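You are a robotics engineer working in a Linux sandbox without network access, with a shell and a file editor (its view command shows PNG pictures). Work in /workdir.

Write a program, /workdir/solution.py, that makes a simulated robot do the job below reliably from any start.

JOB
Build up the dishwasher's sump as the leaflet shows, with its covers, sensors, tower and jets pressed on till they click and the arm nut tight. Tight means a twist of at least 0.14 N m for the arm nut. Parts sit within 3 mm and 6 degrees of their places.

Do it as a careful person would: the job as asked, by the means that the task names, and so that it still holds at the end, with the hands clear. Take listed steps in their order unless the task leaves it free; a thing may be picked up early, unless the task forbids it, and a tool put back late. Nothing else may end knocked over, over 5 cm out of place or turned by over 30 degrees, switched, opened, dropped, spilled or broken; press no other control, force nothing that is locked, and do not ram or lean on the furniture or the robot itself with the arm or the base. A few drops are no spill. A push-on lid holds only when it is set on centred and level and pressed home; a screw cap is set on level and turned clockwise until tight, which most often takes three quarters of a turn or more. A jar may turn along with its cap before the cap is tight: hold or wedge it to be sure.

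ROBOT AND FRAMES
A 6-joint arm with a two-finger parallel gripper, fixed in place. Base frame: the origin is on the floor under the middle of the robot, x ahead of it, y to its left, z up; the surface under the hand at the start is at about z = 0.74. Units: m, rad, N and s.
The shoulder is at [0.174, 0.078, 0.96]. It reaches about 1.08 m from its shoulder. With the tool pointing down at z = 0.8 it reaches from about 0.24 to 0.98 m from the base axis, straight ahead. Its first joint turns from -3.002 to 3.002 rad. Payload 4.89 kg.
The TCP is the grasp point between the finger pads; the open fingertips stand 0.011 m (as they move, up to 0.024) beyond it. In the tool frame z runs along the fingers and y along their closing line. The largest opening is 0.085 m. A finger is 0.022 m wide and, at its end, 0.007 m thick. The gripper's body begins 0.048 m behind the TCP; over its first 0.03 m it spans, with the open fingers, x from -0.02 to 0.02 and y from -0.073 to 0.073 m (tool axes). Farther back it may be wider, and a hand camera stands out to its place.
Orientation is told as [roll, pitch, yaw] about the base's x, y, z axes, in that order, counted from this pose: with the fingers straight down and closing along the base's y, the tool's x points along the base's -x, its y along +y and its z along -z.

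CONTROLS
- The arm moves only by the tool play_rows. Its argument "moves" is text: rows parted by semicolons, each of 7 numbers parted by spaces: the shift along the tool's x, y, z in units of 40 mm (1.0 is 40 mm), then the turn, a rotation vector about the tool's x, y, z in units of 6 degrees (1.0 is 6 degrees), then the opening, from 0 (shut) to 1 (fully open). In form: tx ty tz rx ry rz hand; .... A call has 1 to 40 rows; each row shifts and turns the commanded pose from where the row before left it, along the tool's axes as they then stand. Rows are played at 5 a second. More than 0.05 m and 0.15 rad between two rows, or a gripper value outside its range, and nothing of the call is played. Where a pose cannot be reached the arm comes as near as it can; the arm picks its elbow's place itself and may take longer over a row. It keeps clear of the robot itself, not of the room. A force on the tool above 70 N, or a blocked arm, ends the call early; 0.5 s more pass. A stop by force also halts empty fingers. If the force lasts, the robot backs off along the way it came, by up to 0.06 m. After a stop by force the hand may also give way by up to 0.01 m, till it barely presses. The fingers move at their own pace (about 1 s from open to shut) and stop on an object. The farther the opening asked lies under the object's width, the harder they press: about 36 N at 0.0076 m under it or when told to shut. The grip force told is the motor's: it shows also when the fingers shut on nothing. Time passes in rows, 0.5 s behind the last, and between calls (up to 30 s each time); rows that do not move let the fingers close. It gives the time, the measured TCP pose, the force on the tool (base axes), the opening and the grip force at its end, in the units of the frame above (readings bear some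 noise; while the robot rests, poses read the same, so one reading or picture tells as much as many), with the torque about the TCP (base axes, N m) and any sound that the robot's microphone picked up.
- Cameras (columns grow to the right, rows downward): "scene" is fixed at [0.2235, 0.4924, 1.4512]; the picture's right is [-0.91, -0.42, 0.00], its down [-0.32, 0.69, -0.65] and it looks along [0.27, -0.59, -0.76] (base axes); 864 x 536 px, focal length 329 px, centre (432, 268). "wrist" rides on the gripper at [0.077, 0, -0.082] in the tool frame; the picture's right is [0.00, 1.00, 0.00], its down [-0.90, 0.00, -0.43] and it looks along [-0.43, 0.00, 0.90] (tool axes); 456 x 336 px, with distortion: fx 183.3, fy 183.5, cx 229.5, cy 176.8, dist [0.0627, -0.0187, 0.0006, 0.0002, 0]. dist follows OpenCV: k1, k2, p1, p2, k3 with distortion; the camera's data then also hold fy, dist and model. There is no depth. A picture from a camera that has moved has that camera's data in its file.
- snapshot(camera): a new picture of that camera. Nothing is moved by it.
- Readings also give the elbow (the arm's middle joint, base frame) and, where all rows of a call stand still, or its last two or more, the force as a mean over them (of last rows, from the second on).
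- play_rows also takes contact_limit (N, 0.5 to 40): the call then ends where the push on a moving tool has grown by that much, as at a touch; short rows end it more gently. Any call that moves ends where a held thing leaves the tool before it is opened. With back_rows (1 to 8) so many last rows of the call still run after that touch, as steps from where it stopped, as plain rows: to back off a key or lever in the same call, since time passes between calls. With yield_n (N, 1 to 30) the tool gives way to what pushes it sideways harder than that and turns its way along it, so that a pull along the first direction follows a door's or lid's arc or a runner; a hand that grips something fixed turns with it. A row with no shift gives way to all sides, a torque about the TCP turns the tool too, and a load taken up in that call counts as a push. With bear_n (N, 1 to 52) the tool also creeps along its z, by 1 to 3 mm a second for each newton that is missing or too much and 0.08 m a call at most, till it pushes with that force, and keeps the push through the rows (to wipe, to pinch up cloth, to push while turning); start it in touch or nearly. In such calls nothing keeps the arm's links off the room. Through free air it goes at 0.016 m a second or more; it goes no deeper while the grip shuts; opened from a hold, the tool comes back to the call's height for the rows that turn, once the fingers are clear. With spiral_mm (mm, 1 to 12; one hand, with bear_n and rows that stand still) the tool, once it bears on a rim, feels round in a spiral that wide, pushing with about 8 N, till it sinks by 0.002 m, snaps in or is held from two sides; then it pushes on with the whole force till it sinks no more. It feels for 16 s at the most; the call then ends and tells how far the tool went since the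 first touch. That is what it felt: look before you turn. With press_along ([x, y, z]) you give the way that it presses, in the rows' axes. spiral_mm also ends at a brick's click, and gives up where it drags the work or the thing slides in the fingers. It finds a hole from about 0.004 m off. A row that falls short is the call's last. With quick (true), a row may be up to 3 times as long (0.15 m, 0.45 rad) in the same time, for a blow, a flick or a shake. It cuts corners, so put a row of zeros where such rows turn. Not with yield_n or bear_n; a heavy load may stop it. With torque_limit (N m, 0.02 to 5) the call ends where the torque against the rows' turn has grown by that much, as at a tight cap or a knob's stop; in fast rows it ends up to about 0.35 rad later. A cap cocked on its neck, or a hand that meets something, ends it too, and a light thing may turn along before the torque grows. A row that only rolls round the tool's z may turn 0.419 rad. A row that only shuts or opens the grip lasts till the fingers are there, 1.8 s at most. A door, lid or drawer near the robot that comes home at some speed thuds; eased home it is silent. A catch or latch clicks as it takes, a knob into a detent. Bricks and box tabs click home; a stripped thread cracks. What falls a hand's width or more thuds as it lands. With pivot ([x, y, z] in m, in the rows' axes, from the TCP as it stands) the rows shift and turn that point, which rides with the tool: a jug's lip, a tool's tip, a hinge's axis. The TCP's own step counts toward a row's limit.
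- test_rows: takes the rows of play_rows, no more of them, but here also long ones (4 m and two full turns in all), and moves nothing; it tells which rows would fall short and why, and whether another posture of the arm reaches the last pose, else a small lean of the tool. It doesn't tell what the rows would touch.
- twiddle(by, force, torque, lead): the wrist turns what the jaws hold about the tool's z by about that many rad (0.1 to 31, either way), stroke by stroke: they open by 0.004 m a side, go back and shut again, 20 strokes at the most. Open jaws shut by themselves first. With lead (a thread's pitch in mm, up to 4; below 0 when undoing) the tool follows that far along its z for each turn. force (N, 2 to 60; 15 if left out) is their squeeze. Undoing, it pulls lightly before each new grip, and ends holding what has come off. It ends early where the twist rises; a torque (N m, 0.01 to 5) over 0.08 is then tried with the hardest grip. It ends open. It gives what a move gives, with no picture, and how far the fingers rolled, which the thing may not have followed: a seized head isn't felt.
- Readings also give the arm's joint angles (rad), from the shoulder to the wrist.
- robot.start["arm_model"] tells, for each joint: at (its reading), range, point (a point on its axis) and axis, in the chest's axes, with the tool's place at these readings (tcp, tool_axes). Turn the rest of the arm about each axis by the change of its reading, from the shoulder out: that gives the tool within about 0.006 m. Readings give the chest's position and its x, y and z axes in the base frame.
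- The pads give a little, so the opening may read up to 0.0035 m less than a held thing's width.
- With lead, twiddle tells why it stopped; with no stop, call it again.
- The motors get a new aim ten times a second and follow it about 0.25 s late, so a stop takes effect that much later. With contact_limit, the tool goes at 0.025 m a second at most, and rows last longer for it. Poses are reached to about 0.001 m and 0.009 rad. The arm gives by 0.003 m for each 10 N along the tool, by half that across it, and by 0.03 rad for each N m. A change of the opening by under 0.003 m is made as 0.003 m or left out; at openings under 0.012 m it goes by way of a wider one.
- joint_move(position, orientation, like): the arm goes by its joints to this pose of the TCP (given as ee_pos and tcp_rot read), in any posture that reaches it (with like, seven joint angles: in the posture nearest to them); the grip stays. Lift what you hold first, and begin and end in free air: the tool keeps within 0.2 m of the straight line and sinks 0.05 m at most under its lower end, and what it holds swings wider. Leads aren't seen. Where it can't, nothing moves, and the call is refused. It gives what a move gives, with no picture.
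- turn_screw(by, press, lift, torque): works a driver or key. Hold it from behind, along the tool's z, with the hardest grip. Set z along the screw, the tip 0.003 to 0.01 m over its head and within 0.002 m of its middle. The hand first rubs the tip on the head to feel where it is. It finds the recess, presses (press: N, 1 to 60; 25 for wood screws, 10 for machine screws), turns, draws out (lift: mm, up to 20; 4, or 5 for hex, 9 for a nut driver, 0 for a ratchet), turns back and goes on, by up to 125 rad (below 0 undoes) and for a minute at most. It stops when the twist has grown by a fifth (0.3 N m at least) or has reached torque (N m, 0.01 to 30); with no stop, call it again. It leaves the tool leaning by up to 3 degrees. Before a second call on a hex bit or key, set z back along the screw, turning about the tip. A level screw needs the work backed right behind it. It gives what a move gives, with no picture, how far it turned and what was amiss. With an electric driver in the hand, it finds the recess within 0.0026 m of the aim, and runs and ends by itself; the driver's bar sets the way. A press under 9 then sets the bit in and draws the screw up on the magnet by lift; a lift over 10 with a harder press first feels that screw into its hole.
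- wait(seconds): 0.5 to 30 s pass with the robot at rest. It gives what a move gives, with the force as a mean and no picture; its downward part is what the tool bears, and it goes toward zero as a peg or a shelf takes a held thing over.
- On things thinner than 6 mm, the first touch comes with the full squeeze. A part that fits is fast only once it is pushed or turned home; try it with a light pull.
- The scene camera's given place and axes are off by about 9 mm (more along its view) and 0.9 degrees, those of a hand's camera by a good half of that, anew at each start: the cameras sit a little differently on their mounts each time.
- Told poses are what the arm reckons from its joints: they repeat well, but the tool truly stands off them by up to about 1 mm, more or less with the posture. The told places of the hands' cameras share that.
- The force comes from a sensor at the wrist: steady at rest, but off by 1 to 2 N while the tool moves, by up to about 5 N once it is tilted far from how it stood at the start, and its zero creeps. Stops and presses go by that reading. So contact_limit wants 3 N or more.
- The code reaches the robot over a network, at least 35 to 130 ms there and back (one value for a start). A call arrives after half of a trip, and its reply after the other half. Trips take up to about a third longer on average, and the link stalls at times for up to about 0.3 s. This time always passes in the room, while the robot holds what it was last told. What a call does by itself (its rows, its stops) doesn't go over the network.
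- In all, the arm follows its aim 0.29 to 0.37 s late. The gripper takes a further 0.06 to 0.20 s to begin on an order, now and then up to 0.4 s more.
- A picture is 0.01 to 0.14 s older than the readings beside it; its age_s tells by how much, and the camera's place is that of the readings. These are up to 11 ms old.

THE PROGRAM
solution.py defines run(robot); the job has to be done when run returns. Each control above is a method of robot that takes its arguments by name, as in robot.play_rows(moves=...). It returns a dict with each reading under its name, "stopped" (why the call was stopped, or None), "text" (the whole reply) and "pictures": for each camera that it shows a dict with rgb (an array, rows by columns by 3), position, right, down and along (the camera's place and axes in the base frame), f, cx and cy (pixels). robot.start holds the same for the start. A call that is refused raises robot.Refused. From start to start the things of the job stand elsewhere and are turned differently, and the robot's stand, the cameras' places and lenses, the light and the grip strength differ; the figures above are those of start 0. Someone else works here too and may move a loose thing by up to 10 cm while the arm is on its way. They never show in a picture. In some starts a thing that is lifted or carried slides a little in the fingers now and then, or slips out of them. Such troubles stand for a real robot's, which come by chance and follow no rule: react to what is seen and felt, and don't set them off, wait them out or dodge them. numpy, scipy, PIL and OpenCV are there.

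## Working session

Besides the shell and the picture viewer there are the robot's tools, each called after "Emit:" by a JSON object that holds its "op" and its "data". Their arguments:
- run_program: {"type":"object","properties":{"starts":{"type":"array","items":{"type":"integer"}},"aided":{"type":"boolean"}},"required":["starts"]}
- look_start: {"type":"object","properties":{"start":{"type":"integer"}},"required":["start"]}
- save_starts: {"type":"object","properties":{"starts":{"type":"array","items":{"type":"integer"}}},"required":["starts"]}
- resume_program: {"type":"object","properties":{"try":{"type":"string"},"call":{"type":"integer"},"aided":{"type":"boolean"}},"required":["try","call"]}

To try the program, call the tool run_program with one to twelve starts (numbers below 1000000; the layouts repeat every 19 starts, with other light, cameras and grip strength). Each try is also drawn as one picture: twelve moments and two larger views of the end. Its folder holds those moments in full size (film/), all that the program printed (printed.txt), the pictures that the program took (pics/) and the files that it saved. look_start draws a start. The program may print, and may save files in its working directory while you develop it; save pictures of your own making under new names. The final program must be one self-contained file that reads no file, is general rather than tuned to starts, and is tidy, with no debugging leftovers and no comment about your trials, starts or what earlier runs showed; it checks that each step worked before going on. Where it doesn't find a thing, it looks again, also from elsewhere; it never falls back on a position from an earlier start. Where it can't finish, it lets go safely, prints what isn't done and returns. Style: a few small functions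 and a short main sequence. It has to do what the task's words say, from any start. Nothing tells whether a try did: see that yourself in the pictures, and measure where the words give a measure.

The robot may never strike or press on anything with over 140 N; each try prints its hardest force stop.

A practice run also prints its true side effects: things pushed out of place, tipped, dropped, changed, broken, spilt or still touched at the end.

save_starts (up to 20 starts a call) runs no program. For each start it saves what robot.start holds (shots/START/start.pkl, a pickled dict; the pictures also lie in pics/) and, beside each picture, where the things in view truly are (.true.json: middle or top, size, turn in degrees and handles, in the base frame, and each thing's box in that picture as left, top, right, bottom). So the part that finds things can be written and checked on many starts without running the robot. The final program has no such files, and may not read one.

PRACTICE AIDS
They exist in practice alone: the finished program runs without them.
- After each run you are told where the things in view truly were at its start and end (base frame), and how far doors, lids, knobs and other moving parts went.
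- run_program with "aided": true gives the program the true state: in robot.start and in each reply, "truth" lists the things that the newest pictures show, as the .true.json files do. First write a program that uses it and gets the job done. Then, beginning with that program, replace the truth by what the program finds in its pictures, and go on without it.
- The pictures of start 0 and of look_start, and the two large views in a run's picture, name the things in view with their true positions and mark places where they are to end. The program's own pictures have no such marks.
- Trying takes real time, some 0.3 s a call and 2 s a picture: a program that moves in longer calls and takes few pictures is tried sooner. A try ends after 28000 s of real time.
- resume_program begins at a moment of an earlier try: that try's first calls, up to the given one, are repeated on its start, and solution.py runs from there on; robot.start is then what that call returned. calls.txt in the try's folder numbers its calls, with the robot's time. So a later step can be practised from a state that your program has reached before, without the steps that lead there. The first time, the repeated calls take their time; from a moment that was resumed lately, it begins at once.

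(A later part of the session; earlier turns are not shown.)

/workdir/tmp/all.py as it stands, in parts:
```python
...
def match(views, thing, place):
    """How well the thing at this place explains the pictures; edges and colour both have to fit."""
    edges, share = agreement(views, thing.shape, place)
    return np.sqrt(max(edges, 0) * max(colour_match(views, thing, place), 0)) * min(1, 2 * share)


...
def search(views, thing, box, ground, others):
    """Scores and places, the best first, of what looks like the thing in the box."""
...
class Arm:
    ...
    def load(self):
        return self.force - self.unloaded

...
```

Emit:
{"op": "run_program", "data": {"starts": [0,6,12]}}

```text
start 0: the program ran to its end; ended at 244 s after 176 calls; force stops 0; side effects: su tower is still touched; picture: runs/017_start0/film.png
truly, at the start (base frame, m): dishwasher sump middle [0.648, 0.182, 0.767], turned -87.0 degrees; check valve middle [0.612, -0.233, 0.757], turned 26.0 degrees; drain rotor middle [0.73, -0.028, 0.758], turned -90.0 degrees; flood float middle [0.664, -0.013, 0.754], turned 49.0 degrees; diverter gear middle [0.824, -0.283, 0.744], turned 13.0 degrees; diverter disc middle [0.818, -0.145, 0.751], turned -90.0 degrees; fine filter middle [0.671, 0.481, 0.768], turned -109.0 degrees; flat screen middle [0.805, 0.44, 0.758], turned -90.0 degrees; coarse filter middle [0.685, 0.398, 0.766], turned -90.0 degrees; arm bearing middle [0.59, 0.519, 0.747], turned 93.0 degrees; short spray arm middle [0.71, 0.568, 0.755], turned 0.0 degrees; valve cap middle [0.767, -0.32, 0.75], turned -39.0 degrees; drain cover middle [0.727, -0.111, 0.754], turned 169.0 degrees; float stop middle [0.668, -0.299, 0.747], turned 151.0 degrees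; soil sensor middle [0.708, -0.231, 0.757], turned -3.0 degrees; heat probe middle [0.72, -0.19, 0.751], turned 80.0 degrees
truly, at the end (base frame, m): dishwasher sump middle [0.648, 0.182, 0.767], turned -87.0 degrees; check valve middle [0.612, -0.233, 0.757], turned 26.0 degrees; drain rotor middle [0.73, -0.028, 0.758], turned -90.0 degrees; flood float middle [0.664, -0.013, 0.754], turned 49.0 degrees; diverter disc middle [0.818, -0.145, 0.751], turned -90.0 degrees; fine filter middle [0.671, 0.481, 0.768], turned -109.0 degrees; flat screen middle [0.805, 0.44, 0.758], turned -90.0 degrees; coarse filter middle [0.685, 0.398, 0.766], turned -90.0 degrees; arm bearing middle [0.59, 0.519, 0.747], turned 93.0 degrees; short spray arm middle [0.71, 0.568, 0.755], turned 0.0 degrees; valve cap middle [0.767, -0.32, 0.75], turned -39.0 degrees; drain cover middle [0.727, -0.111, 0.754], turned 169.0 degrees; soil sensor middle [0.708, -0.231, 0.757], turned -3.0 degrees; heat probe middle [0.719, -0.191, 0.751], turned -127.0 degrees; spray tower middle [0.648, 0.182, 0.816], turned -135.0 degrees; arm nut middle [0.592, 0.44, 0.751], turned -90.0 degrees
sim 244 wall 1140 Traceback (most recent call last):
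<run_path>.Trouble: it slipped out of the fingers

start 6: the program ran to its end; ended at 324 s after 226 calls; force stops 0; side effects: none; picture: runs/017_start6/film.png
truly, at the start (base frame, m): dishwasher sump middle [0.668, 0.279, 0.767], turned 12.0 degrees; check valve middle [0.78, -0.06, 0.757], turned -90.0 degrees; drain rotor middle [0.78, 0.072, 0.758], turned -90.0 degrees; flood float middle [0.654, 0.052, 0.754], turned 175.0 degrees; diverter gear middle [0.868, -0.117, 0.748], turned -90.0 degrees; diverter disc middle [0.868, -0.045, 0.751], turned -90.0 degrees; fine filter middle [0.735, 0.585, 0.768], turned -90.0 degrees; flat screen middle [0.855, 0.54, 0.758], turned -90.0 degrees; coarse filter middle [0.735, 0.498, 0.766], turned -90.0 degrees; arm bearing middle [0.626, 0.589, 0.747], turned -46.0 degrees; short spray arm middle [0.76, 0.668, 0.755], turned 0.0 degrees; valve cap middle [0.753, -0.114, 0.754], turned -40.0 degrees; drain cover middle [0.78, 0.005, 0.754], turned -90.0 degrees; float stop middle [0.67, -0.046, 0.751], turned 81.0 degrees; soil sensor middle [0.689, -0.109, 0.757], turned 54.0 degrees; heat probe middle [0.815, -0.241, 0.747], turned -146.0 degrees
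truly, at the end (base frame, m): dishwasher sump middle [0.668, 0.279, 0.767], turned 12.0 degrees; check valve middle [0.78, -0.06, 0.757], turned -90.0 degrees; drain rotor middle [0.78, 0.072, 0.758], turned -90.0 degrees; flood float middle [0.654, 0.052, 0.754], turned 175.0 degrees; diverter gear middle [0.868, -0.117, 0.748], turned -90.0 degrees; diverter disc middle [0.868, -0.045, 0.751], turned -90.0 degrees; fine filter middle [0.735, 0.585, 0.768], turned -90.0 degrees; flat screen middle [0.855, 0.54, 0.758], turned -90.0 degrees; coarse filter middle [0.735, 0.498, 0.766], turned -90.0 degrees; arm bearing middle [0.626, 0.589, 0.747], turned -46.0 degrees; short spray arm middle [0.76, 0.668, 0.755], turned 0.0 degrees; drain cover middle [0.78, 0.005, 0.754], turned -90.0 degrees; spray tower middle [0.668, 0.279, 0.816], turned -143.0 degrees; arm nut middle [0.671, 0.519, 0.751], turned -86.0 degrees; end jet middle [0.668, 0.124, 0.746], turned 68.0 degrees; end jet middle [0.64, -0.015, 0.75], turned -90.0 degrees
sim 324 wall 1521 X pull b [9.9, 10.1, 14.0, -0.0] 6.3 pop
X slow snap [25.7, 27.9, 27.8, 28.0] 0.2 snap

start 12: the program ran to its end; ended at 329 s after 235 calls; force stops 0; side effects: none; picture: runs/017_start12/film.png
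truly, at the start (base frame, m): dishwasher sump middle [0.66, 0.327, 0.767], turned -87.0 degrees; check valve middle [0.608, -0.181, 0.753], turned -131.0 degrees; drain rotor middle [0.715, 0.13, 0.758], turned 97.0 degrees; flood float middle [0.655, 0.115, 0.754], turned -90.0 degrees; diverter gear middle [0.818, -0.067, 0.748], turned -90.0 degrees; diverter disc middle [0.818, 0.005, 0.751], turned -90.0 degrees; fine filter middle [0.685, 0.635, 0.768], turned -90.0 degrees; flat screen middle [0.805, 0.59, 0.758], turned -90.0 degrees; coarse filter middle [0.685, 0.548, 0.766], turned -90.0 degrees; arm bearing middle [0.605, 0.545, 0.747], turned -68.0 degrees; short spray arm middle [0.71, 0.718, 0.755], turned 0.0 degrees; valve cap middle [0.685, -0.192, 0.75], turned -96.0 degrees; drain cover middle [0.721, 0.057, 0.754], turned 145.0 degrees; float stop middle [0.711, -0.012, 0.751], turned 107.0 degrees; soil sensor middle [0.799, -0.159, 0.753], turned -77.0 degrees; heat probe middle [0.743, -0.138, 0.747], turned -93.0 degrees
truly, at the end (base frame, m): dishwasher sump middle [0.66, 0.327, 0.767], turned -87.0 degrees; check valve middle [0.608, -0.181, 0.753], turned -131.0 degrees; drain rotor middle [0.715, 0.13, 0.758], turned 97.0 degrees; flood float middle [0.655, 0.115, 0.754], turned -90.0 degrees; diverter gear middle [0.818, -0.067, 0.748], turned -90.0 degrees; diverter disc middle [0.818, 0.005, 0.751], turned -90.0 degrees; fine filter middle [0.685, 0.635, 0.768], turned -90.0 degrees; flat screen middle [0.805, 0.59, 0.758], turned -90.0 degrees; coarse filter middle [0.685, 0.548, 0.766], turned -90.0 degrees; arm bearing middle [0.605, 0.545, 0.747], turned -68.0 degrees; short spray arm middle [0.71, 0.718, 0.755], turned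 0.0 degrees; valve cap middle [0.685, -0.192, 0.75], turned -96.0 degrees; drain cover middle [0.721, 0.057, 0.754], turned 145.0 degrees; float stop middle [0.711, -0.012, 0.751], turned 107.0 degrees; soil sensor middle [0.799, -0.159, 0.753], turned -77.0 degrees; heat probe middle [0.743, -0.138, 0.747], turned -93.0 degrees
sim 329 wall 1531 X pull b [0.3, 0.2, -0.2, 0.1] 3.3 
X slow snap [27.5, 27.0, 29.7, 29.6] -1.3 snap
```

```bash
cd /workdir; for s in 0 6 12; do echo == $s; grep -v '^  ' runs/017_start$s/log.txt | cut -c1-250 | uniq -c | head -24; done
```

```text
== 0
      1 X side first [3.4, 3.1] pop 
      1 X pushed home True
      1 X side second [11.6, 12.3, 14.8, 14.9, 18.0]  
      1 X pull a [2.6, 4.8, 6.9, -0.5] 5.0 pop
      1 X slow snap [13.6, 15.6, 15.6, 15.8] -0.4 snap
      1 X side after slow [3.0, 5.0, 4.6, 7.5] pop 
      1 X pushed home True
      1 X gripped side+roll 15 [ 7.2 -3.   1.7] True False
      1 X released False
      1 X side after roll [1.1, 2.5, 1.8]  
      1 Traceback (most recent call last):
      1 <run_path>.Trouble: it slipped out of the fingers
== 6
      1 X side first [16.4, 19.0, 20.4, 20.2, 22.7]  
      1 X side second [14.0, 15.8, 18.2, 18.0, 19.9]  
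      1 X pull a [12.3, 12.4, 15.3, 0.2] 5.4 pop
      1 X slow snap [22.9, 25.2, 27.5, 27.8] -0.2 snap
      1 X side after slow [16.2, 16.3, 20.0, 20.0, 24.1]  
      1 X gripped side+roll 14 [ 6.3 -1.5 -0.9] True False
      1 X released True
      1 X side after roll [15.8, 15.6, 19.8, 19.9, 22.3]  
      1 X pull b [9.9, 10.1, 14.0, -0.0] 6.3 pop
      1 X slow snap [25.7, 27.9, 27.8, 28.0] 0.2 snap
== 12
      1 X side first [15.2, 18.0, 17.7, 20.9, 21.1]  
      1 X side second [15.7, 15.4, 18.5, 18.3, 22.2]  
      1 X pull a [8.9, 12.1, 15.5, 1.4] 5.8 pop
      1 X slow snap [26.6, 26.7, 28.7, 29.0] 0.0 snap
      1 X side after slow [16.5, 18.8, 18.7, 21.1, 21.3]  
      1 X gripped side+roll 14 [ 5.5 -1.6  0.9] True False
      1 X released False
      1 X side after roll [2.0, 2.1, 2.3, 3.6, 4.7]  
      1 X pull b [0.3, 0.2, -0.2, 0.1] 3.3 
      1 X slow snap [27.5, 27.0, 29.7, 29.6] -1.3 snap
```

```bash
cd /workdir; python - <<'E'
import pickle,re,glob
rec=pickle.load(open('/workdir/runs/016_start0/rec.pkl','rb'))
m=rec[0][2]['arm_model']; print(m)
for d in sorted(glob.glob('/workdir/runs/014*')):
    cur='';prev=0;out=[];g=0
    for l in open(d+'/log.txt'):
        k=re.match(r'  grip ([a-z ]+?) \[',l)
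        if k: cur=k.group(1)
        k=re.search(r'F\[\S+ \S+ (\S+)\] T\S+ g\S+/(\d+)',l)
        if k:
            f=float(k.group(1))
            if 'spray tower' in cur: g=max(g,int(k.group(2)))
            if 'heard: snap' in l and 'nut' not in cur: out.append(f'{cur.split()[-1]} {prev:.0f}-{f:.0f}')
            prev=f
    print(d[-8:],g,' | '.join(out))
E
```

```text
{'at': [-0.96517, 0.148, 0.0, 1.60117, 1.74899, 1.57132, -0.96796], 'range': [[-2.96706, 2.96706], [-1.65806, 1.95477], [0.0, 0.0], [0.03491, 2.86234], [-1.15192, 4.76475], [-2.96706, 2.96706], [-3.05433, 3.05433]], 'point': [[0.06, 0.0, 0.0], [0.1735, 0.0786, 0.0], [0.1735, 0.0786, 0.0], [0.1014, -0.0475, 0.4204], [0.3211, -0.3647, 0.3508], [0.4255, -0.2924, 0.3508], [0.4824, -0.3746, 0.2508]], 'axis': [[0.0, 0.0, 1.0], [0.8221, 0.5693, 0.0], [0.0, 0.0, 0.0], [0.8221, 0.5693, 0.0], [-0.8221, -0.5693, 0.0], [-0.5693, 0.8221, 0.0002], [-0.0005, -0.0001, -1.0]], 'slides': [False, False, False, False, False, False, False], 'tcp': [0.4823, -0.3746, 0.1087], 'tool_axes': [[-1.0, -0.0028, 0.0005], [-0.0028, 1.0, -0.0001], [-0.0005, -0.0001, -1.0]]}
4_start0 36 stop 21-30 | cover 2--2 | cap 11-21 | probe 13-13 | sensor 13-24 | tower 12-21
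4_start1 42 stop 19-23 | cover 21-31 | cap 20-22 | probe 8-14 | sensor 11-21 | tower 10-18
_start10 45 stop 10-19 | cover 11-22 | cap 11-20 | probe 22-25 | sensor 12-21 | tower 21-24
_start11 43 stop 11-19 | cover 12-22 | cap 21-30 | probe 23-17 | sensor 12-21 | tower 20-28
_start12 42 stop 11-18 | cover 12-22 | cap 10-19 | probe 12-13 | sensor 12-22 | tower 20-30
4_start2 39 stop 10-19 | cover 12-22 | cap 12-21 | probe 16-18 | sensor 13-23 | tower 12-21
4_start4 38 stop 20-29 | cover 12-22 | cap 21-30 | probe 21-0 | sensor 22-32 | tower 20-23
4_start5 43 stop 20-30 | cover 13-23 | cap 22-22 | probe 13-15 | sensor 19-23 | tower 21-23
4_start6 52 stop 18-22 | cover 11-19 | cap 19-21 | probe 14-15 | sensor 22-22 | tower 21-29
4_start7 39 stop -0-1 | cover -0--1 | cap 3-0 | probe 22-18 | sensor 11-19 | tower 12-21
4_start8 46 stop 11-20 | cover 24-33 | cap 12-20 | probe 11-14 | sensor 12-23 | tower 11-20
4_start9 50 stop 11-21 | cover 10-18 | cap 21-23 | probe 9-16 | sensor 20-22 | tower 20-28
```

```bash
cd /workdir; ls; wc -l src/*; cat build.sh; cat src/0_head.py src/1_shapes.py
```

```text
__pycache__
base.py
build.sh
dv.py
lib.py
log.sh
pics
runs
shots
solution.py
src
start0
tmp
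   70 src/0_head.py
  119 src/1_shapes.py
   81 src/1b_parts.py
  224 src/2_vision.py
  150 src/2b_search.py
  119 src/3_arm.py
  113 src/4_plan.py
  150 src/5_cell.py
  364 src/6_steps.py
   60 src/dev.py
 1450 total
#!/bin/sh
cd /workdir
cat src/0_head.py src/1_shapes.py src/1b_parts.py src/2_vision.py src/2b_search.py src/3_arm.py src/4_plan.py src/5_cell.py src/6_steps.py > tmp/all.py
if [ "$1" = final ]; then grep -v '# dev$' tmp/all.py > solution.py; else cat tmp/all.py $1 src/dev.py > solution.py; fi
python -m py_compile solution.py && wc -l solution.py
"""Builds up the dishwasher sump with the wrist camera and the force sensor.

Lengths are in mm with z counted from the table top, angles in degrees. A hand pose is
(x, y, z, yaw, lean): the closing line stays level, and a positive lean raises the camera.
"""
from contextlib import suppress
from dataclasses import dataclass, replace
from functools import cached_property, lru_cache
from itertools import product

import cv2
import numpy as np
from scipy.optimize import least_squares
from scipy.spatial.transform import Rotation

TABLE = np.array([0.0, 0.0, 740.0])
SHOULDER = np.array([60.0, 0.0, 220.0])
GIVE = np.array([0.12, 0.12, 0.4])  # mm that the hand is told to go on into a contact for each N
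FAST, SLOW = 42.0, 12.0  # mm a row
FULL_GAP = 85.0
WOOD = (1.175, 1.0, 0.79)
NUT, SPRAY_ARM, TOWER = "arm nut", "spray arm", "spray tower"
CLEAR_MATCH, POOR_MATCH = 0.55, 0.3
ROUND_ABOUT = [(0, 0), (1.7, 0), (-1.7, 0), (0, 1.6), (0, -1.6), (3.4, 0), (-3.4, 0), (5, 0), (-5, 0)]


class Trouble(Exception):
    """A step did not work out and may be tried anew."""


class Failure(Exception):
    """The job can't be finished."""


# ---------------------------------------------------------------- frames

def frame(x=0.0, y=0.0, z=0.0, yaw=0.0, pitch=0.0):
    c, s, k, t = np.cos(np.radians(yaw)), np.sin(np.radians(yaw)), np.cos(np.radians(pitch)), np.sin(np.radians(pitch))
    return np.array([[c * k, -s, c * t, x], [s * k, c, s * t, y], [-t, 0, k, z], [0, 0, 0, 1]])


def hand_frame(pose):
    return frame(*pose) @ np.diag([-1.0, 1.0, -1.0, 1.0])


def pose_of(tool):
    """The hand pose of a tool frame."""
    yaw = np.degrees(np.arctan2(-tool[0, 1], tool[1, 1]))
    return np.array([*tool[:3, 3], yaw, np.degrees(np.arctan2(tool[2, 0], -tool[2, 2]))])


def carry(place, points):
    return points @ place[:3, :3].T + place[:3, 3]


def heading(place):
    return np.degrees(np.arctan2(-place[0, 1], place[1, 1]))


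def wrap(angle, period=360.0):
    return (angle + period / 2) % period - period / 2


def apart(pose, other):
    return np.abs(np.append(pose[:3] - other[:3], wrap(pose[3:] - other[3:])))


def raised(pose, z):
    return np.array([pose[0], pose[1], z, pose[3], pose[4]])


# ---------------------------------------------------------------- shapes

def outline(radius, x=0.0, y=0.0, long=0.0, wide=0.0, taper=0.0):
    """Points and outward normals round a rectangle with rounded corners."""
    count = 4 * int(1.85 * np.sqrt(radius))
    turn = (np.arange(count) + 0.5) * 2 * np.pi / max(count, 1)
    normals = [np.c_[np.cos(turn), np.sin(turn)]]
    points = [np.sign(normals[0]) * (long, wide) + radius * normals[0]]
    for axis, (half, other) in enumerate(((long, wide), (wide, long))):
        count = int(min(half / 1.5, 8 + half / 10))
        for sign in (-1, 1):
            run = ((np.arange(count) + 0.5) / max(count, 1) * 2 - 1) * half
            points.append(np.roll(np.c_[run, np.full(count, sign * (other + radius))], axis, 1))
            normals.append(np.roll(np.tile((0, sign), (count, 1)), axis, 1))
    points = np.vstack(points)
    points[:, 1] -= np.sign(points[:, 1]) * taper * np.minimum(abs(points[:, 0]), long)
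    return points + (x, y), np.vstack(normals)


def level(points, z):
    return np.c_[points, np.full(len(points), float(z))]


def plan_distance(prisms, points):
    """Distance, seen from above, of points (..., 1 or prisms, 2) from each prism."""
    _, _, radius, x, y, long, wide, taper = prisms.T
    run = abs(points[..., 0] - x)
    a, b = run - long, abs(points[..., 1] - y) - wide + taper * np.minimum(run, long)
    return np.hypot(np.maximum(a, 0), np.maximum(b, 0)) + np.minimum(np.maximum(a, b), 0) - radius


def prism_distance(prisms, points):
    flat, z = plan_distance(prisms, points[..., None, :2]), points[..., 2:]
    upright = np.maximum(z - prisms[:, 1], prisms[:, 0] - z)
    return np.hypot(np.maximum(flat, 0), np.maximum(upright, 0)) + np.minimum(np.maximum(flat, upright), 0)


class Shape:
    """Upright prisms (bottom, top, *outline), with holes of the same form sunk into them."""

    def __init__(self, prisms, holes=()):
        self.prisms, self.holes = (np.array([(*row, 0, 0, 0, 0, 0)[:8] for row in rows], float).reshape(-1, 8)
                                   for rows in (prisms, holes))
        self.height = self.prisms[:, 1].max()
        self.walls = [(outline(*prism[2:])[0], *prism[:2]) for prism in self.prisms]
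        self.corners = np.vstack([level(points, z) for points, *ends in self.walls for z in ends])
        self.radius = np.hypot(*self.corners[:, :2].T).max()
        self.middle = np.array([0, 0, np.average(self.prisms[:, :2].mean(1), weights=[
            (top - bottom) * cv2.contourArea(cv2.convexHull(rim.astype(np.float32))) for rim, bottom, top in self.walls])])
        points, tangents, probes = [], [], []
        loops = [(prism[i], prism[2:], 0.4, 0.3 - 0.6 * i) for prism in self.prisms for i in (0, 1)]
        loops += [(z, hole[2:], 0, 0.3 if z else -0.3) for hole in self.holes for z in hole[:2] if z in (0, hole[1])]
        for z, size, out, up in loops:
            rim, normals = outline(*size)
            free = prism_distance(self.prisms, level(rim + out * normals, z + up)).min(-1) > 0
            points.append(level(rim, z)[free])
            tangents.append(level(normals[:, ::-1] * (-1, 1), 0)[free])
            probes.append(level(rim + out * normals, z - up if out and z in (0, self.height) else z + up)[free])
        self.points, self.tangents, self.probes = np.vstack(points), np.vstack(tangents), np.vstack(probes)

    def distance(self, points):
        distance = prism_distance(self.prisms, points).min(-1)
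        for hole in self.holes:
            distance = np.maximum(distance, -prism_distance((hole + (0, 9, 0, 0, 0, 0, 0, 0))[None], points)[..., 0])
        return distance

    def rests(self):
        """The ways that it can rest other than upright, as (pitch, height of its origin)."""
        if self.radius > 60:
            return [(180, self.height)]
        profile = [(sign * (r + max(long, wide)), z) for *ends, r, _, _, long, wide, _ in self.prisms for z in ends for sign in (-1, 1)]
        hull, found = cv2.convexHull(np.float32(profile))[:, 0], []
        for a, b in zip(hull, np.roll(hull, -1, 0)):
            pitch = np.degrees(np.arctan2(b[1] - a[1], b[0] - a[0])) if a[1] != b[1] else 180 * (a[1] > 0)
            weight = (self.middle[1:] - a) @ (b - a) / ((b - a) @ (b - a))
            if pitch > 0 and 0 < weight < 1 and np.hypot(*(b - a)) > 0.3 * max(self.height, self.radius):
                found.append((pitch, a @ (np.sin(np.radians(pitch)), -np.cos(np.radians(pitch)))))
        return found

    def hides(self, points, eye):
        """Whether the shape stands between each point and the eye."""
        rays = (eye - points)[:, None]
        ends = (self.prisms[:, :2].T[:, None] - points[:, 2:]) / (rays[..., 2] + 1e-9)
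        near, far = np.maximum(ends.min(0), 0), np.minimum(ends.max(0), 1)
        closest = ((self.prisms[:, 3:5] - points[:, None, :2]) * rays[..., :2]).sum(-1) / (rays[..., :2] ** 2).sum(-1)
        along = np.stack([near, far, np.clip(closest, near, far)])[..., None]
        return ((plan_distance(self.prisms, points[:, None, :2] + along * rays[..., :2]).min(0) < 0) & (near < far)).any(1)

    def edges(self, eye):
        """Points and directions of the edges that the eye sees."""
        points, tangents, probes = [self.points], [self.tangents], [self.probes]
        for rim, bottom, top in self.walls:
            heights = np.linspace(bottom, top, int(min((top - bottom) / 3, 8)) + 2)[1:-1]
            middle, ahead = rim.mean(0), rim.mean(0) - eye[:2]
            if len(heights) and np.hypot(*ahead) > 1.3 * np.hypot(*(rim - middle).T).max():
                bearing = (rim - eye[:2]) @ (-ahead[1], ahead[0]) / ((rim - eye[:2]) @ ahead)
                for side in rim[[bearing.argmin(), bearing.argmax()]]:
                    out = (side - middle) * 0.5 / np.hypot(*(side - middle))
                    points.append(np.c_[np.tile(side, (len(heights), 1)), heights])
                    tangents.append(np.tile((0, 0, 1), (len(heights), 1)))
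                    probes.append(points[-1] + (*out, 0))
        seen = ~self.hides(np.vstack(probes), eye)
        return np.vstack(points)[seen], np.vstack(tangents)[seen]


def finger_reach(gap):
    """How far the fingertips stand beyond the TCP."""
    return np.interp(gap, (0, 20, 40, 60, 85), (24, 24.1, 22.4, 18.7, 11))


def finger_blocks(gap):
    """Convex pieces of both fingers in the tool frame, each as two rectangles (x, inner y, outer y, z)."""
    half, tip = gap / 2, finger_reach(gap)
    pad, base = (11, half, half + 7, tip), (11, half, half + 14, tip - 37)
    joint, palm = (19, half + 6, half + 27, tip - 50), (20, 10, 48 + 0.3 * gap, -58)
    return [np.array([(x * sign, y * side, z) for x, *span, z in piece for sign in (-1, 1) for y in span])
            for side in (-1, 1) for piece in ((pad, base), (base, joint), (joint, palm))]
```

```bash
cd /workdir; cat src/1b_parts.py src/2_vision.py
```

```text
# ---------------------------------------------------------------- what the leaflet shows

@dataclass(eq=False)
class Thing:
    name: str
    shape: Shape
    colour: str = None
    seat: tuple = None      # where its foot belongs, in the sump's axes
    entry: float = 0.0      # the height at which its foot meets what guides it there
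    band: tuple = None      # the fingers take it between these heights, over this width, this far off its middle
    period: int = 0         # it looks the same after this turn; 0 if it is round
    skews: tuple = None     # the hand's turns against it that give a grip; None for any
    clicks: bool = False
    bare: float = 0.0       # below this height it doesn't have its colour
    propped: float = 0.0    # it may lie this high on a rack
    place: np.ndarray = None
    grip: object = None     # how it is held while it is carried
    fitted: bool = False

    @cached_property
    def inner(self):
        """Points just inside the coloured part of a small thing."""
        points = self.shape.corners[(self.shape.corners[:, 2] >= self.bare) & (self.shape.radius < 30)]
        return (0.7 * points + 0.3 * points.mean(0))[::1 + len(points) // 30] if len(points) else points


def sump():
    prisms = [(0, 7.5, 0, 0, 0, 135, 102.5), (7.5, 20, 30, 2.3, 1.8, 92, 63.5), (20, 55, 33.9, -76), (20, 39, 32.5),
              (20, 32, 35.7), (20, 40, 18.7, 88, -48), (20, 32, 22.5, 88, -48), (20, 40, 12, 100, 30),
              (20, 32, 16.3, 100, 30), (20, 32, 11.8, 5, -72), (20, 32, 7.8, -60, -72), (20, 55, 3.5, 36, 70)]
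    holes = [(20, 55, 29.9, -76), (20, 39, 29.1), (20, 40, 16, 88, -48), (20, 40, 9.5, 100, 30),
             (20, 32, 8.6, 5, -72), (20, 32, 4.7, -60, -72)]
    return Thing("sump", Shape(prisms, holes), "dark", period=360)


def parts():
    """The loose parts in the leaflet's order."""
    blades = [(19, 27.5, 4), (19, 27.5, 0, 0, 0, 13, 1.2), (19, 27.5, 0, 0, 0, 1.2, 13)]
    jet = Shape([(0, 13, 7.5)], [(9, 13, 2.1), (0, 9, 4.3)])
    return [
        Thing("flood float", Shape([(0, 19.3, 20)], [(0, 19.3, 4.5)]), "yellow", (36, 70, 20), 55, (5, 19.3, 40, 0)),
        Thing("drain rotor", Shape([(0, 17, 8), (17, 19, 13.5), *blades]), "white", (88, -48, 20), 40,
              (21.2, 27.5, 26.5, 0), 90, (0, 90, 180, 270), bare=17),
        Thing("check valve", Shape([(0, 26, 8.7)]), "red", (100, 30, 20), 40, (21, 26, 17.4, 0)),
        Thing("float stop", Shape([(0, 14, 8.3)], [(0, 10, 3.8)]), "white", (36, 70, 45), 55, (3, 14, 16.6, 0), clicks=True),
        Thing("drain cover", Shape([(0, 21, 22.5)], [(0, 18, 19)]), "white", (88, -48, 32), 48, (5, 21, 45, 0), clicks=True),
        Thing("valve cap", Shape([(0, 19.7, 16)], [(0, 17, 12.3)]), "black", (100, 30, 32), 46, (5, 19.7, 32, 0), clicks=True),
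        Thing("heat probe", Shape([(0, 10, 4.3), (10, 28, 7)]), "green", (-60, -72, 22.3), 32, (14, 28, 14, 0),
              clicks=True, bare=10),
        Thing("soil sensor", Shape([(0, 11, 8), (11, 27.3, 11.3)], [(27, 27.3, 7)]), "orange", (5, -72, 21), 32,
              (14, 27.3, 22.6, 0), clicks=True),
        Thing("diverter gear", Shape([(0, 9, 9.6)], [(0, 9, 4)]), "black", (0, 0, 20), 41, (2, 9, 19, 0)),
        Thing("diverter disc", Shape([(0, 4, 27.5), (4, 14, 7.8)], [(1, 4, 5.8, 18), (1, 4, 5.8, -11.6, 13.8), (1, 14, 3.3)]),
              "blue", (0, 0, 29), 41, (6, 14, 15.8, 0), 360),
        Thing("spray tower", Shape([(0, 17.5, 36.5), (17.5, 22, 17.2), (22, 56, 12.75), (56, 88.4, 5.75)]), "grey",
              (0, 0, 32), 44, (32, 56, 25.5, 0), clicks=True),
        Thing("fine filter", Shape([(0, 49, 29)], [(2, 49, 25.8)]), "dark", (-76, 0, 20), 55, (37, 49, 58, 0)),
        Thing("flat screen", Shape([(0, 2, 0, 0, 0, 75, 43), (2, 13, 33.5, -34), (2, 13, 17.2, 42)],
                                   [(1, 13, 30, -34), (1, 13, 13.3, 42)]), "grey", (-42, 0, 55), 121,
              (4, 13, 67, -34), 360, propped=8),
        Thing("coarse filter", Shape([(0, 26, 24), (26, 29, 29), (29, 43.5, 0, 0, 0, 23, 3)], [(28, 29, 22.5)]), "blue",
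              (-76, 0, 43), 69, (32, 43.5, 6, 0), 180, (0, 180)),
        Thing("arm bearing", Shape([(0, 6, 12.8)], [(0, 6, 6.3)]), "white", (0, 0, 88), 121, (1.5, 6, 25.6, 0)),
        Thing("spray arm", Shape([(0, 16.3, 21.7), (0, 14, 10, 0, 0, 130, 8, 0.05), (14, 22, 4, 122), (14, 22, 4, -122)],
                                 [(0, 16.3, 6.5)]), "white", (0, 0, 94), 121, (3, 16.3, 43.6, 0), 180, (0, 15, -15, 180, 165, 195)),
        Thing("arm nut", Shape([(0, 15.3, 14.8)], [(0, 12, 6.2)]), "black", (0, 0, 120.5), 121, (3, 15.3, 29.8, 0)),
        Thing("first end jet", jet, "red", (122, 0, 108.3), 116, (3, 13, 15, 0), clicks=True),
        Thing("second end jet", jet, "red", (-122, 0, 108.3), 116, (3, 13, 15, 0), clicks=True),
    ]


def tray():
    return Thing("tray", Shape([(0, 12, 13, 0, 0, 137, 117)], [(4, 12, 10.5, 0, 0, 137, 117)]), "pale blue", period=180)


def holders():
    """The two sockets that one of the trays has, in that tray's axes."""
    return Thing("holders", Shape([(4, 15, 7.8, -55, -93), (4, 15, 11.8, -55, -35)],
                                  [(4, 15, 4.7, -55, -93), (4, 15, 8.6, -55, -35)]))

# ---------------------------------------------------------------- pictures

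# Bounds on warmth and on magenta, as shares of the brightness, and on the brightness against the picture's.
COLOURS = {
    "red": ((0.2, 1), (0.17, 1), (0, 9)),
    "orange": ((0.185, 0.5), (-0.07, 0.14), (0, 9)),
    "yellow": ((0.15, 0.5), (-0.4, -0.09), (0, 9)),
    "green": ((-0.2, 0.14), (-1, -0.11), (0, 9)),
    "blue": ((-1, -0.17), (0.02, 1), (0, 9)),
    "pale blue": ((-0.19, -0.05), (-0.05, 0.05), (0.2, 9)),
    "white": ((-0.045, 0.06), (-0.06, 0.05), (0.55, 9)),
    "grey": ((-0.055, 0.06), (-0.06, 0.05), (0.4, 1.6)),
    "dark": ((-0.11, 0.06), (-0.06, 0.06), (-1, 0.78)),
    "black": ((-0.07, 0.09), (-0.06, 0.06), (-1, 0.55)),
}


def sample(image, pixels):
    flat = np.asarray(pixels, np.float32).reshape(-1, pixels.shape[-2], 2)
    values = cv2.remap(image, flat, None, cv2.INTER_LINEAR)
    return values.reshape(pixels.shape[:-1] + image.shape[2:])


class View:
    """A wrist picture, enlarged twice, with its edges and the place that it was taken from."""

    def __init__(self, picture, tool, gap, mount, gain):
        self.lens = np.array([picture["f"], picture["fy"]]) * 2, np.array([picture["cx"], picture["cy"]]) * 2 + 0.5
        self.dist, self.tool = picture["dist"], tool
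        self.axes = np.array([picture["right"], picture["down"], picture["along"]]).T
        self.mount(mount)
        self.rgb = cv2.GaussianBlur(cv2.resize(picture["rgb"].astype(np.float32), None, fx=2, fy=2,
                                               interpolation=cv2.INTER_CUBIC), (0, 0), 1.0)
        mixed = cv2.transform(self.rgb, np.array([[0.4, 0.4, 0.3], [0.8, -0.8, 0], [0.5, 0.5, -1.0]], np.float32))
        gx, gy = cv2.Sobel(mixed, -1, 1, 0, scale=0.25), cv2.Sobel(mixed, -1, 0, 1, scale=0.25)
        total = np.ones((1, 3), np.float32)
        xx, xy, yy = (cv2.transform(product, total) for product in (gx * gx, gx * gy, gy * gy))
        self.slope = cv2.merge([xx, xy, yy])
        power = cv2.magnitude(xx - yy, 2 * xy) + 1e-3
        faint = (1.2 + 0.02 * cv2.blur(np.ascontiguousarray(mixed[..., 0]), (9, 9))) ** 2
        weight = power / ((power + faint) * cv2.dilate(power, np.ones((5, 5))))
        self.lines = cv2.merge([(xx - yy) * weight, 2 * xy * weight])
        self.soft_lines = cv2.GaussianBlur(self.lines, (0, 0), 1.5)
        self.free = np.zeros(self.rgb.shape[:2], np.uint8)
        self.free[5:-30, 5:-5] = 1
        for block in finger_blocks(gap):
            self.cover(carry(tool, block))
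        self.balance(gain)

    def balance(self, gain):
        red, green, blue = cv2.split(self.rgb * gain.astype(np.float32))
        light = red + green + blue + 30
        usual = np.percentile(light[self.free > 0][::16], 70)
        self.tones = (red - blue) / light, (red + blue - 2 * green) / light, light / usual
        self.tints = {}

    def tint(self, colour):
        """How well each pixel has the colour, from 0 to 1."""
        if colour not in self.tints:
            inside = [np.minimum(tone - low, high - tone) / soft
                      for tone, (low, high), soft in zip(self.tones, COLOURS[colour], (0.03, 0.03, 0.25))]
            self.tints[colour] = np.clip(np.min(inside, 0) + 0.5, 0, 1).astype(np.float32)
        return self.tints[colour]

    def mount(self, error):
        """Corrects the camera's place on the hand by a shift and a turn in the tool's axes."""
        self.eye = carry(self.tool, error[:3] + (77, 0, -81.5))
        self.turn = Rotation.from_rotvec(self.tool[:3, :3] @ error[3:], degrees=True).as_matrix() @ self.axes

    def project(self, points):
        local = (points - self.eye) @ self.turn
        flat = local[..., :2] / np.maximum(local[..., 2:], 1)
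        k1, k2, p1, p2, _ = self.dist
        square = np.minimum((flat ** 2).sum(-1, keepdims=True), 3)
        bent = flat * (1 + (k1 + k2 * square) * square + 2 * (flat @ (p2, p1))[..., None]) + square * (p2, p1)
        return np.clip(bent * self.lens[0] + self.lens[1], -3e4, 3e4)

    def cover(self, points):
        hull = cv2.convexHull(self.project(points).astype(np.int32))
        cv2.fillConvexPoly(self.free, hull, 0)
        cv2.polylines(self.free, [hull], True, 0, 9)

    def shows(self, points):
        return sample(self.free, self.project(points)) > 0

    def edges(self, shape, place):
        """The shape's edge points in this picture, their pixels and the edges' normals there."""
        points, tangents = shape.edges(carry(np.linalg.inv(place), self.eye))
        points = carry(place, points)
        pixels = self.project(points)
        along = self.project(points + 0.5 * tangents @ place[:3, :3].T) - pixels
        normals = along[:, ::-1] * (-1, 1) / (np.hypot(*along.T)[:, None] + 1e-9)
        seen = sample(self.free, pixels) > 0
        return points[seen], pixels[seen], normals[seen], len(seen)


def doubled(normals):
    return np.c_[normals[:, 0] ** 2 - normals[:, 1] ** 2, 2 * normals[:, 0] * normals[:, 1]]


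def agreement(views, shape, place):
    """How well the shape's edges lie on those of the pictures (0 to 1), and the share of them in sight."""
    total, count, share = 0.0, 0, 0.0
    for view in views:
        points, pixels, normals, of = view.edges(shape, place)
        if len(points):
            total += (sample(view.lines, pixels) * doubled(normals)).sum()
            count, share = count + len(points), max(share, len(points) / of)
    return total / (count + 8), share


def scan(views, thing, place, span, step, axes=np.eye(3)[:2]):
    """The score and the place of the best shift of the thing along the axes, on a grid, by edges and colour."""
    ticks = np.arange(-(span // step), span // step + 1) * step
    shifts = np.stack(np.meshgrid(*[ticks] * len(axes)), -1).reshape(-1, len(axes))
    total, count, inner = np.zeros(len(shifts)), 0, carry(place, thing.inner)

    def moved(points):
        pixels = view.project(points)
        return pixels + np.tensordot(shifts, np.array([view.project(points + axis) - pixels for axis in axes]), 1)

    for view in views:
        points, _, normals, _ = view.edges(thing.shape, place)
        if len(points):
            few = slice(None, None, 1 + len(points) // 200)
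            total += sample(view.soft_lines, moved(points[few])).reshape(len(shifts), -1) @ doubled(normals[few]).ravel()
            count += len(points[few])
            if len(inner):
                total += 0.3 * len(points[few]) * sample(view.tint(thing.colour), moved(inner)).mean(1)
    return total.max() / (count + 8), nudged(place, np.append(shifts[total.argmax()] @ axes, np.zeros(3)))


def edge_offsets(view, pixels, normals, span):
    """For each pixel, the way along its normal to the nearest clear edge, and how much that edge counts."""
    ticks = np.arange(-span - 0.5, span + 0.6, 0.5)
    across = np.c_[normals[:, 0] ** 2, 2 * normals[:, 0] * normals[:, 1], normals[:, 1] ** 2]
    slope = (sample(view.slope, pixels[:, None] + ticks[:, None] * normals[:, None]) * across[:, None]).sum(-1)
    slope = np.sqrt(np.maximum(slope, 0))
    slope = slope[:, :-2] + 2 * slope[:, 1:-1] + slope[:, 2:]
    before, here, after = slope[:, :-2], slope[:, 1:-1], slope[:, 2:]
    peaks = (here >= before) * (here > after) * np.sqrt(here) * np.exp(-0.5 * (ticks[2:-2] / span) ** 2)
    at = np.arange(len(pixels)), peaks.argmax(1)
    offsets = ticks[2:-2][at[1]] + 0.25 * (after[at] - before[at]) / np.maximum(2 * here[at] - before[at] - after[at], 1e-6)
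    offsets = np.clip(offsets, -span, span)
    clear = (sample(view.lines, pixels + offsets[:, None] * normals) * doubled(normals)).sum(1)
    return offsets, np.maximum(clear, 0) ** 2 * (peaks[at] > 0)


def nudged(place, change):
    """The place after a shift (mm) and a turn about its own origin (degrees), both in the table's axes."""
    moved = place.copy()
    moved[:3, :3] = Rotation.from_rotvec(change[3:], degrees=True).as_matrix() @ place[:3, :3]
    moved[:3, 3] += change[:3]
    return moved


def change_between(start, end):
    """The shift and the turn that lead from one frame to the other, in the first one's axes."""
    move = np.linalg.inv(start) @ end
    return np.append(move[:3, 3], Rotation.from_matrix(move[:3, :3]).as_rotvec(degrees=True))


SLIDE, SLIDE_AND_TURN = np.eye(6)[[0, 1]], np.eye(6)[[0, 1, 5]]


def refine(views, shape, place, ways, mount=None):
    """Fits the shape's edges by moving it in the given ways; with a mount, that is fitted too, in place."""
    for span in (5, 4, 3, 3):
        rates, offsets, weights = [], [], []
        for view in views:
            points, pixels, normals, _ = view.edges(shape, place)
            if len(points) < 4:
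                continue
            moved = [view.project(points + way[:3] + np.cross(np.radians(way[3:]), points - place[:3, 3])) for way in ways]
            if mount is not None:
                for way in np.eye(6):
                    view.mount(mount + way)
                    moved.append(view.project(points))
                view.mount(mount)
            rates.append(((np.array(moved) - pixels) * normals).sum(-1).T)
            offset, weight = edge_offsets(view, pixels, normals, span)
            offsets.append(offset)
            weights.append(weight)
        if not rates:
            break
        rates, offsets, weights = np.vstack(rates), np.concatenate(offsets), np.concatenate(weights)
        change = np.zeros(rates.shape[1])
        for _ in range(4):
            weighted = rates.T * weights / (1 + ((offsets - rates @ change) / (0.3 * span)) ** 2)
            change = np.linalg.solve(weighted @ rates + 0.3 * np.eye(len(change)), weighted @ offsets)
        place = nudged(place, change[:len(ways)] @ ways)
        if mount is not None:
            mount += change[len(ways):]
            for view in views:
                view.mount(mount)
    return place


def turned(place, yaw):
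    return nudged(place, np.array([0, 0, 0, 0, 0, yaw], float))


def calibrate(views, thing, guess):
    """The camera's error on its mount and the shape's place, from pictures taken with the hand turned apart."""
    shape = thing.shape
    points, targets = shape.corners[::10], []
    for view in views:
        tries = [scan([view], thing, nudged(guess, np.array([0, 0, z, 0, 0, yaw])), 27, 1.5)
                 for yaw in (-3, -1, 1, 3) for z in (-8, -4, 0, 4, 8)]
        seen = max(tries, key=lambda found: found[0])[1]
        targets.append(view.project(carry(refine([view], shape, refine([view], shape, seen, np.eye(6)), np.eye(6)), points)))

    def misfit(unknown):
        for view in views:
            view.mount(unknown[3:])
        moved = carry(nudged(guess, unknown[:3] @ SLIDE_AND_TURN), points)
        return np.append([view.project(moved) - target for view, target in zip(views, targets)], unknown[6:] * 3)

    unknown = least_squares(misfit, np.zeros(9), loss="soft_l1").x
    misfit(unknown)
    mount = unknown[3:]
    return refine(views, shape, nudged(guess, unknown[:3] @ SLIDE_AND_TURN), SLIDE_AND_TURN, mount), mount
```

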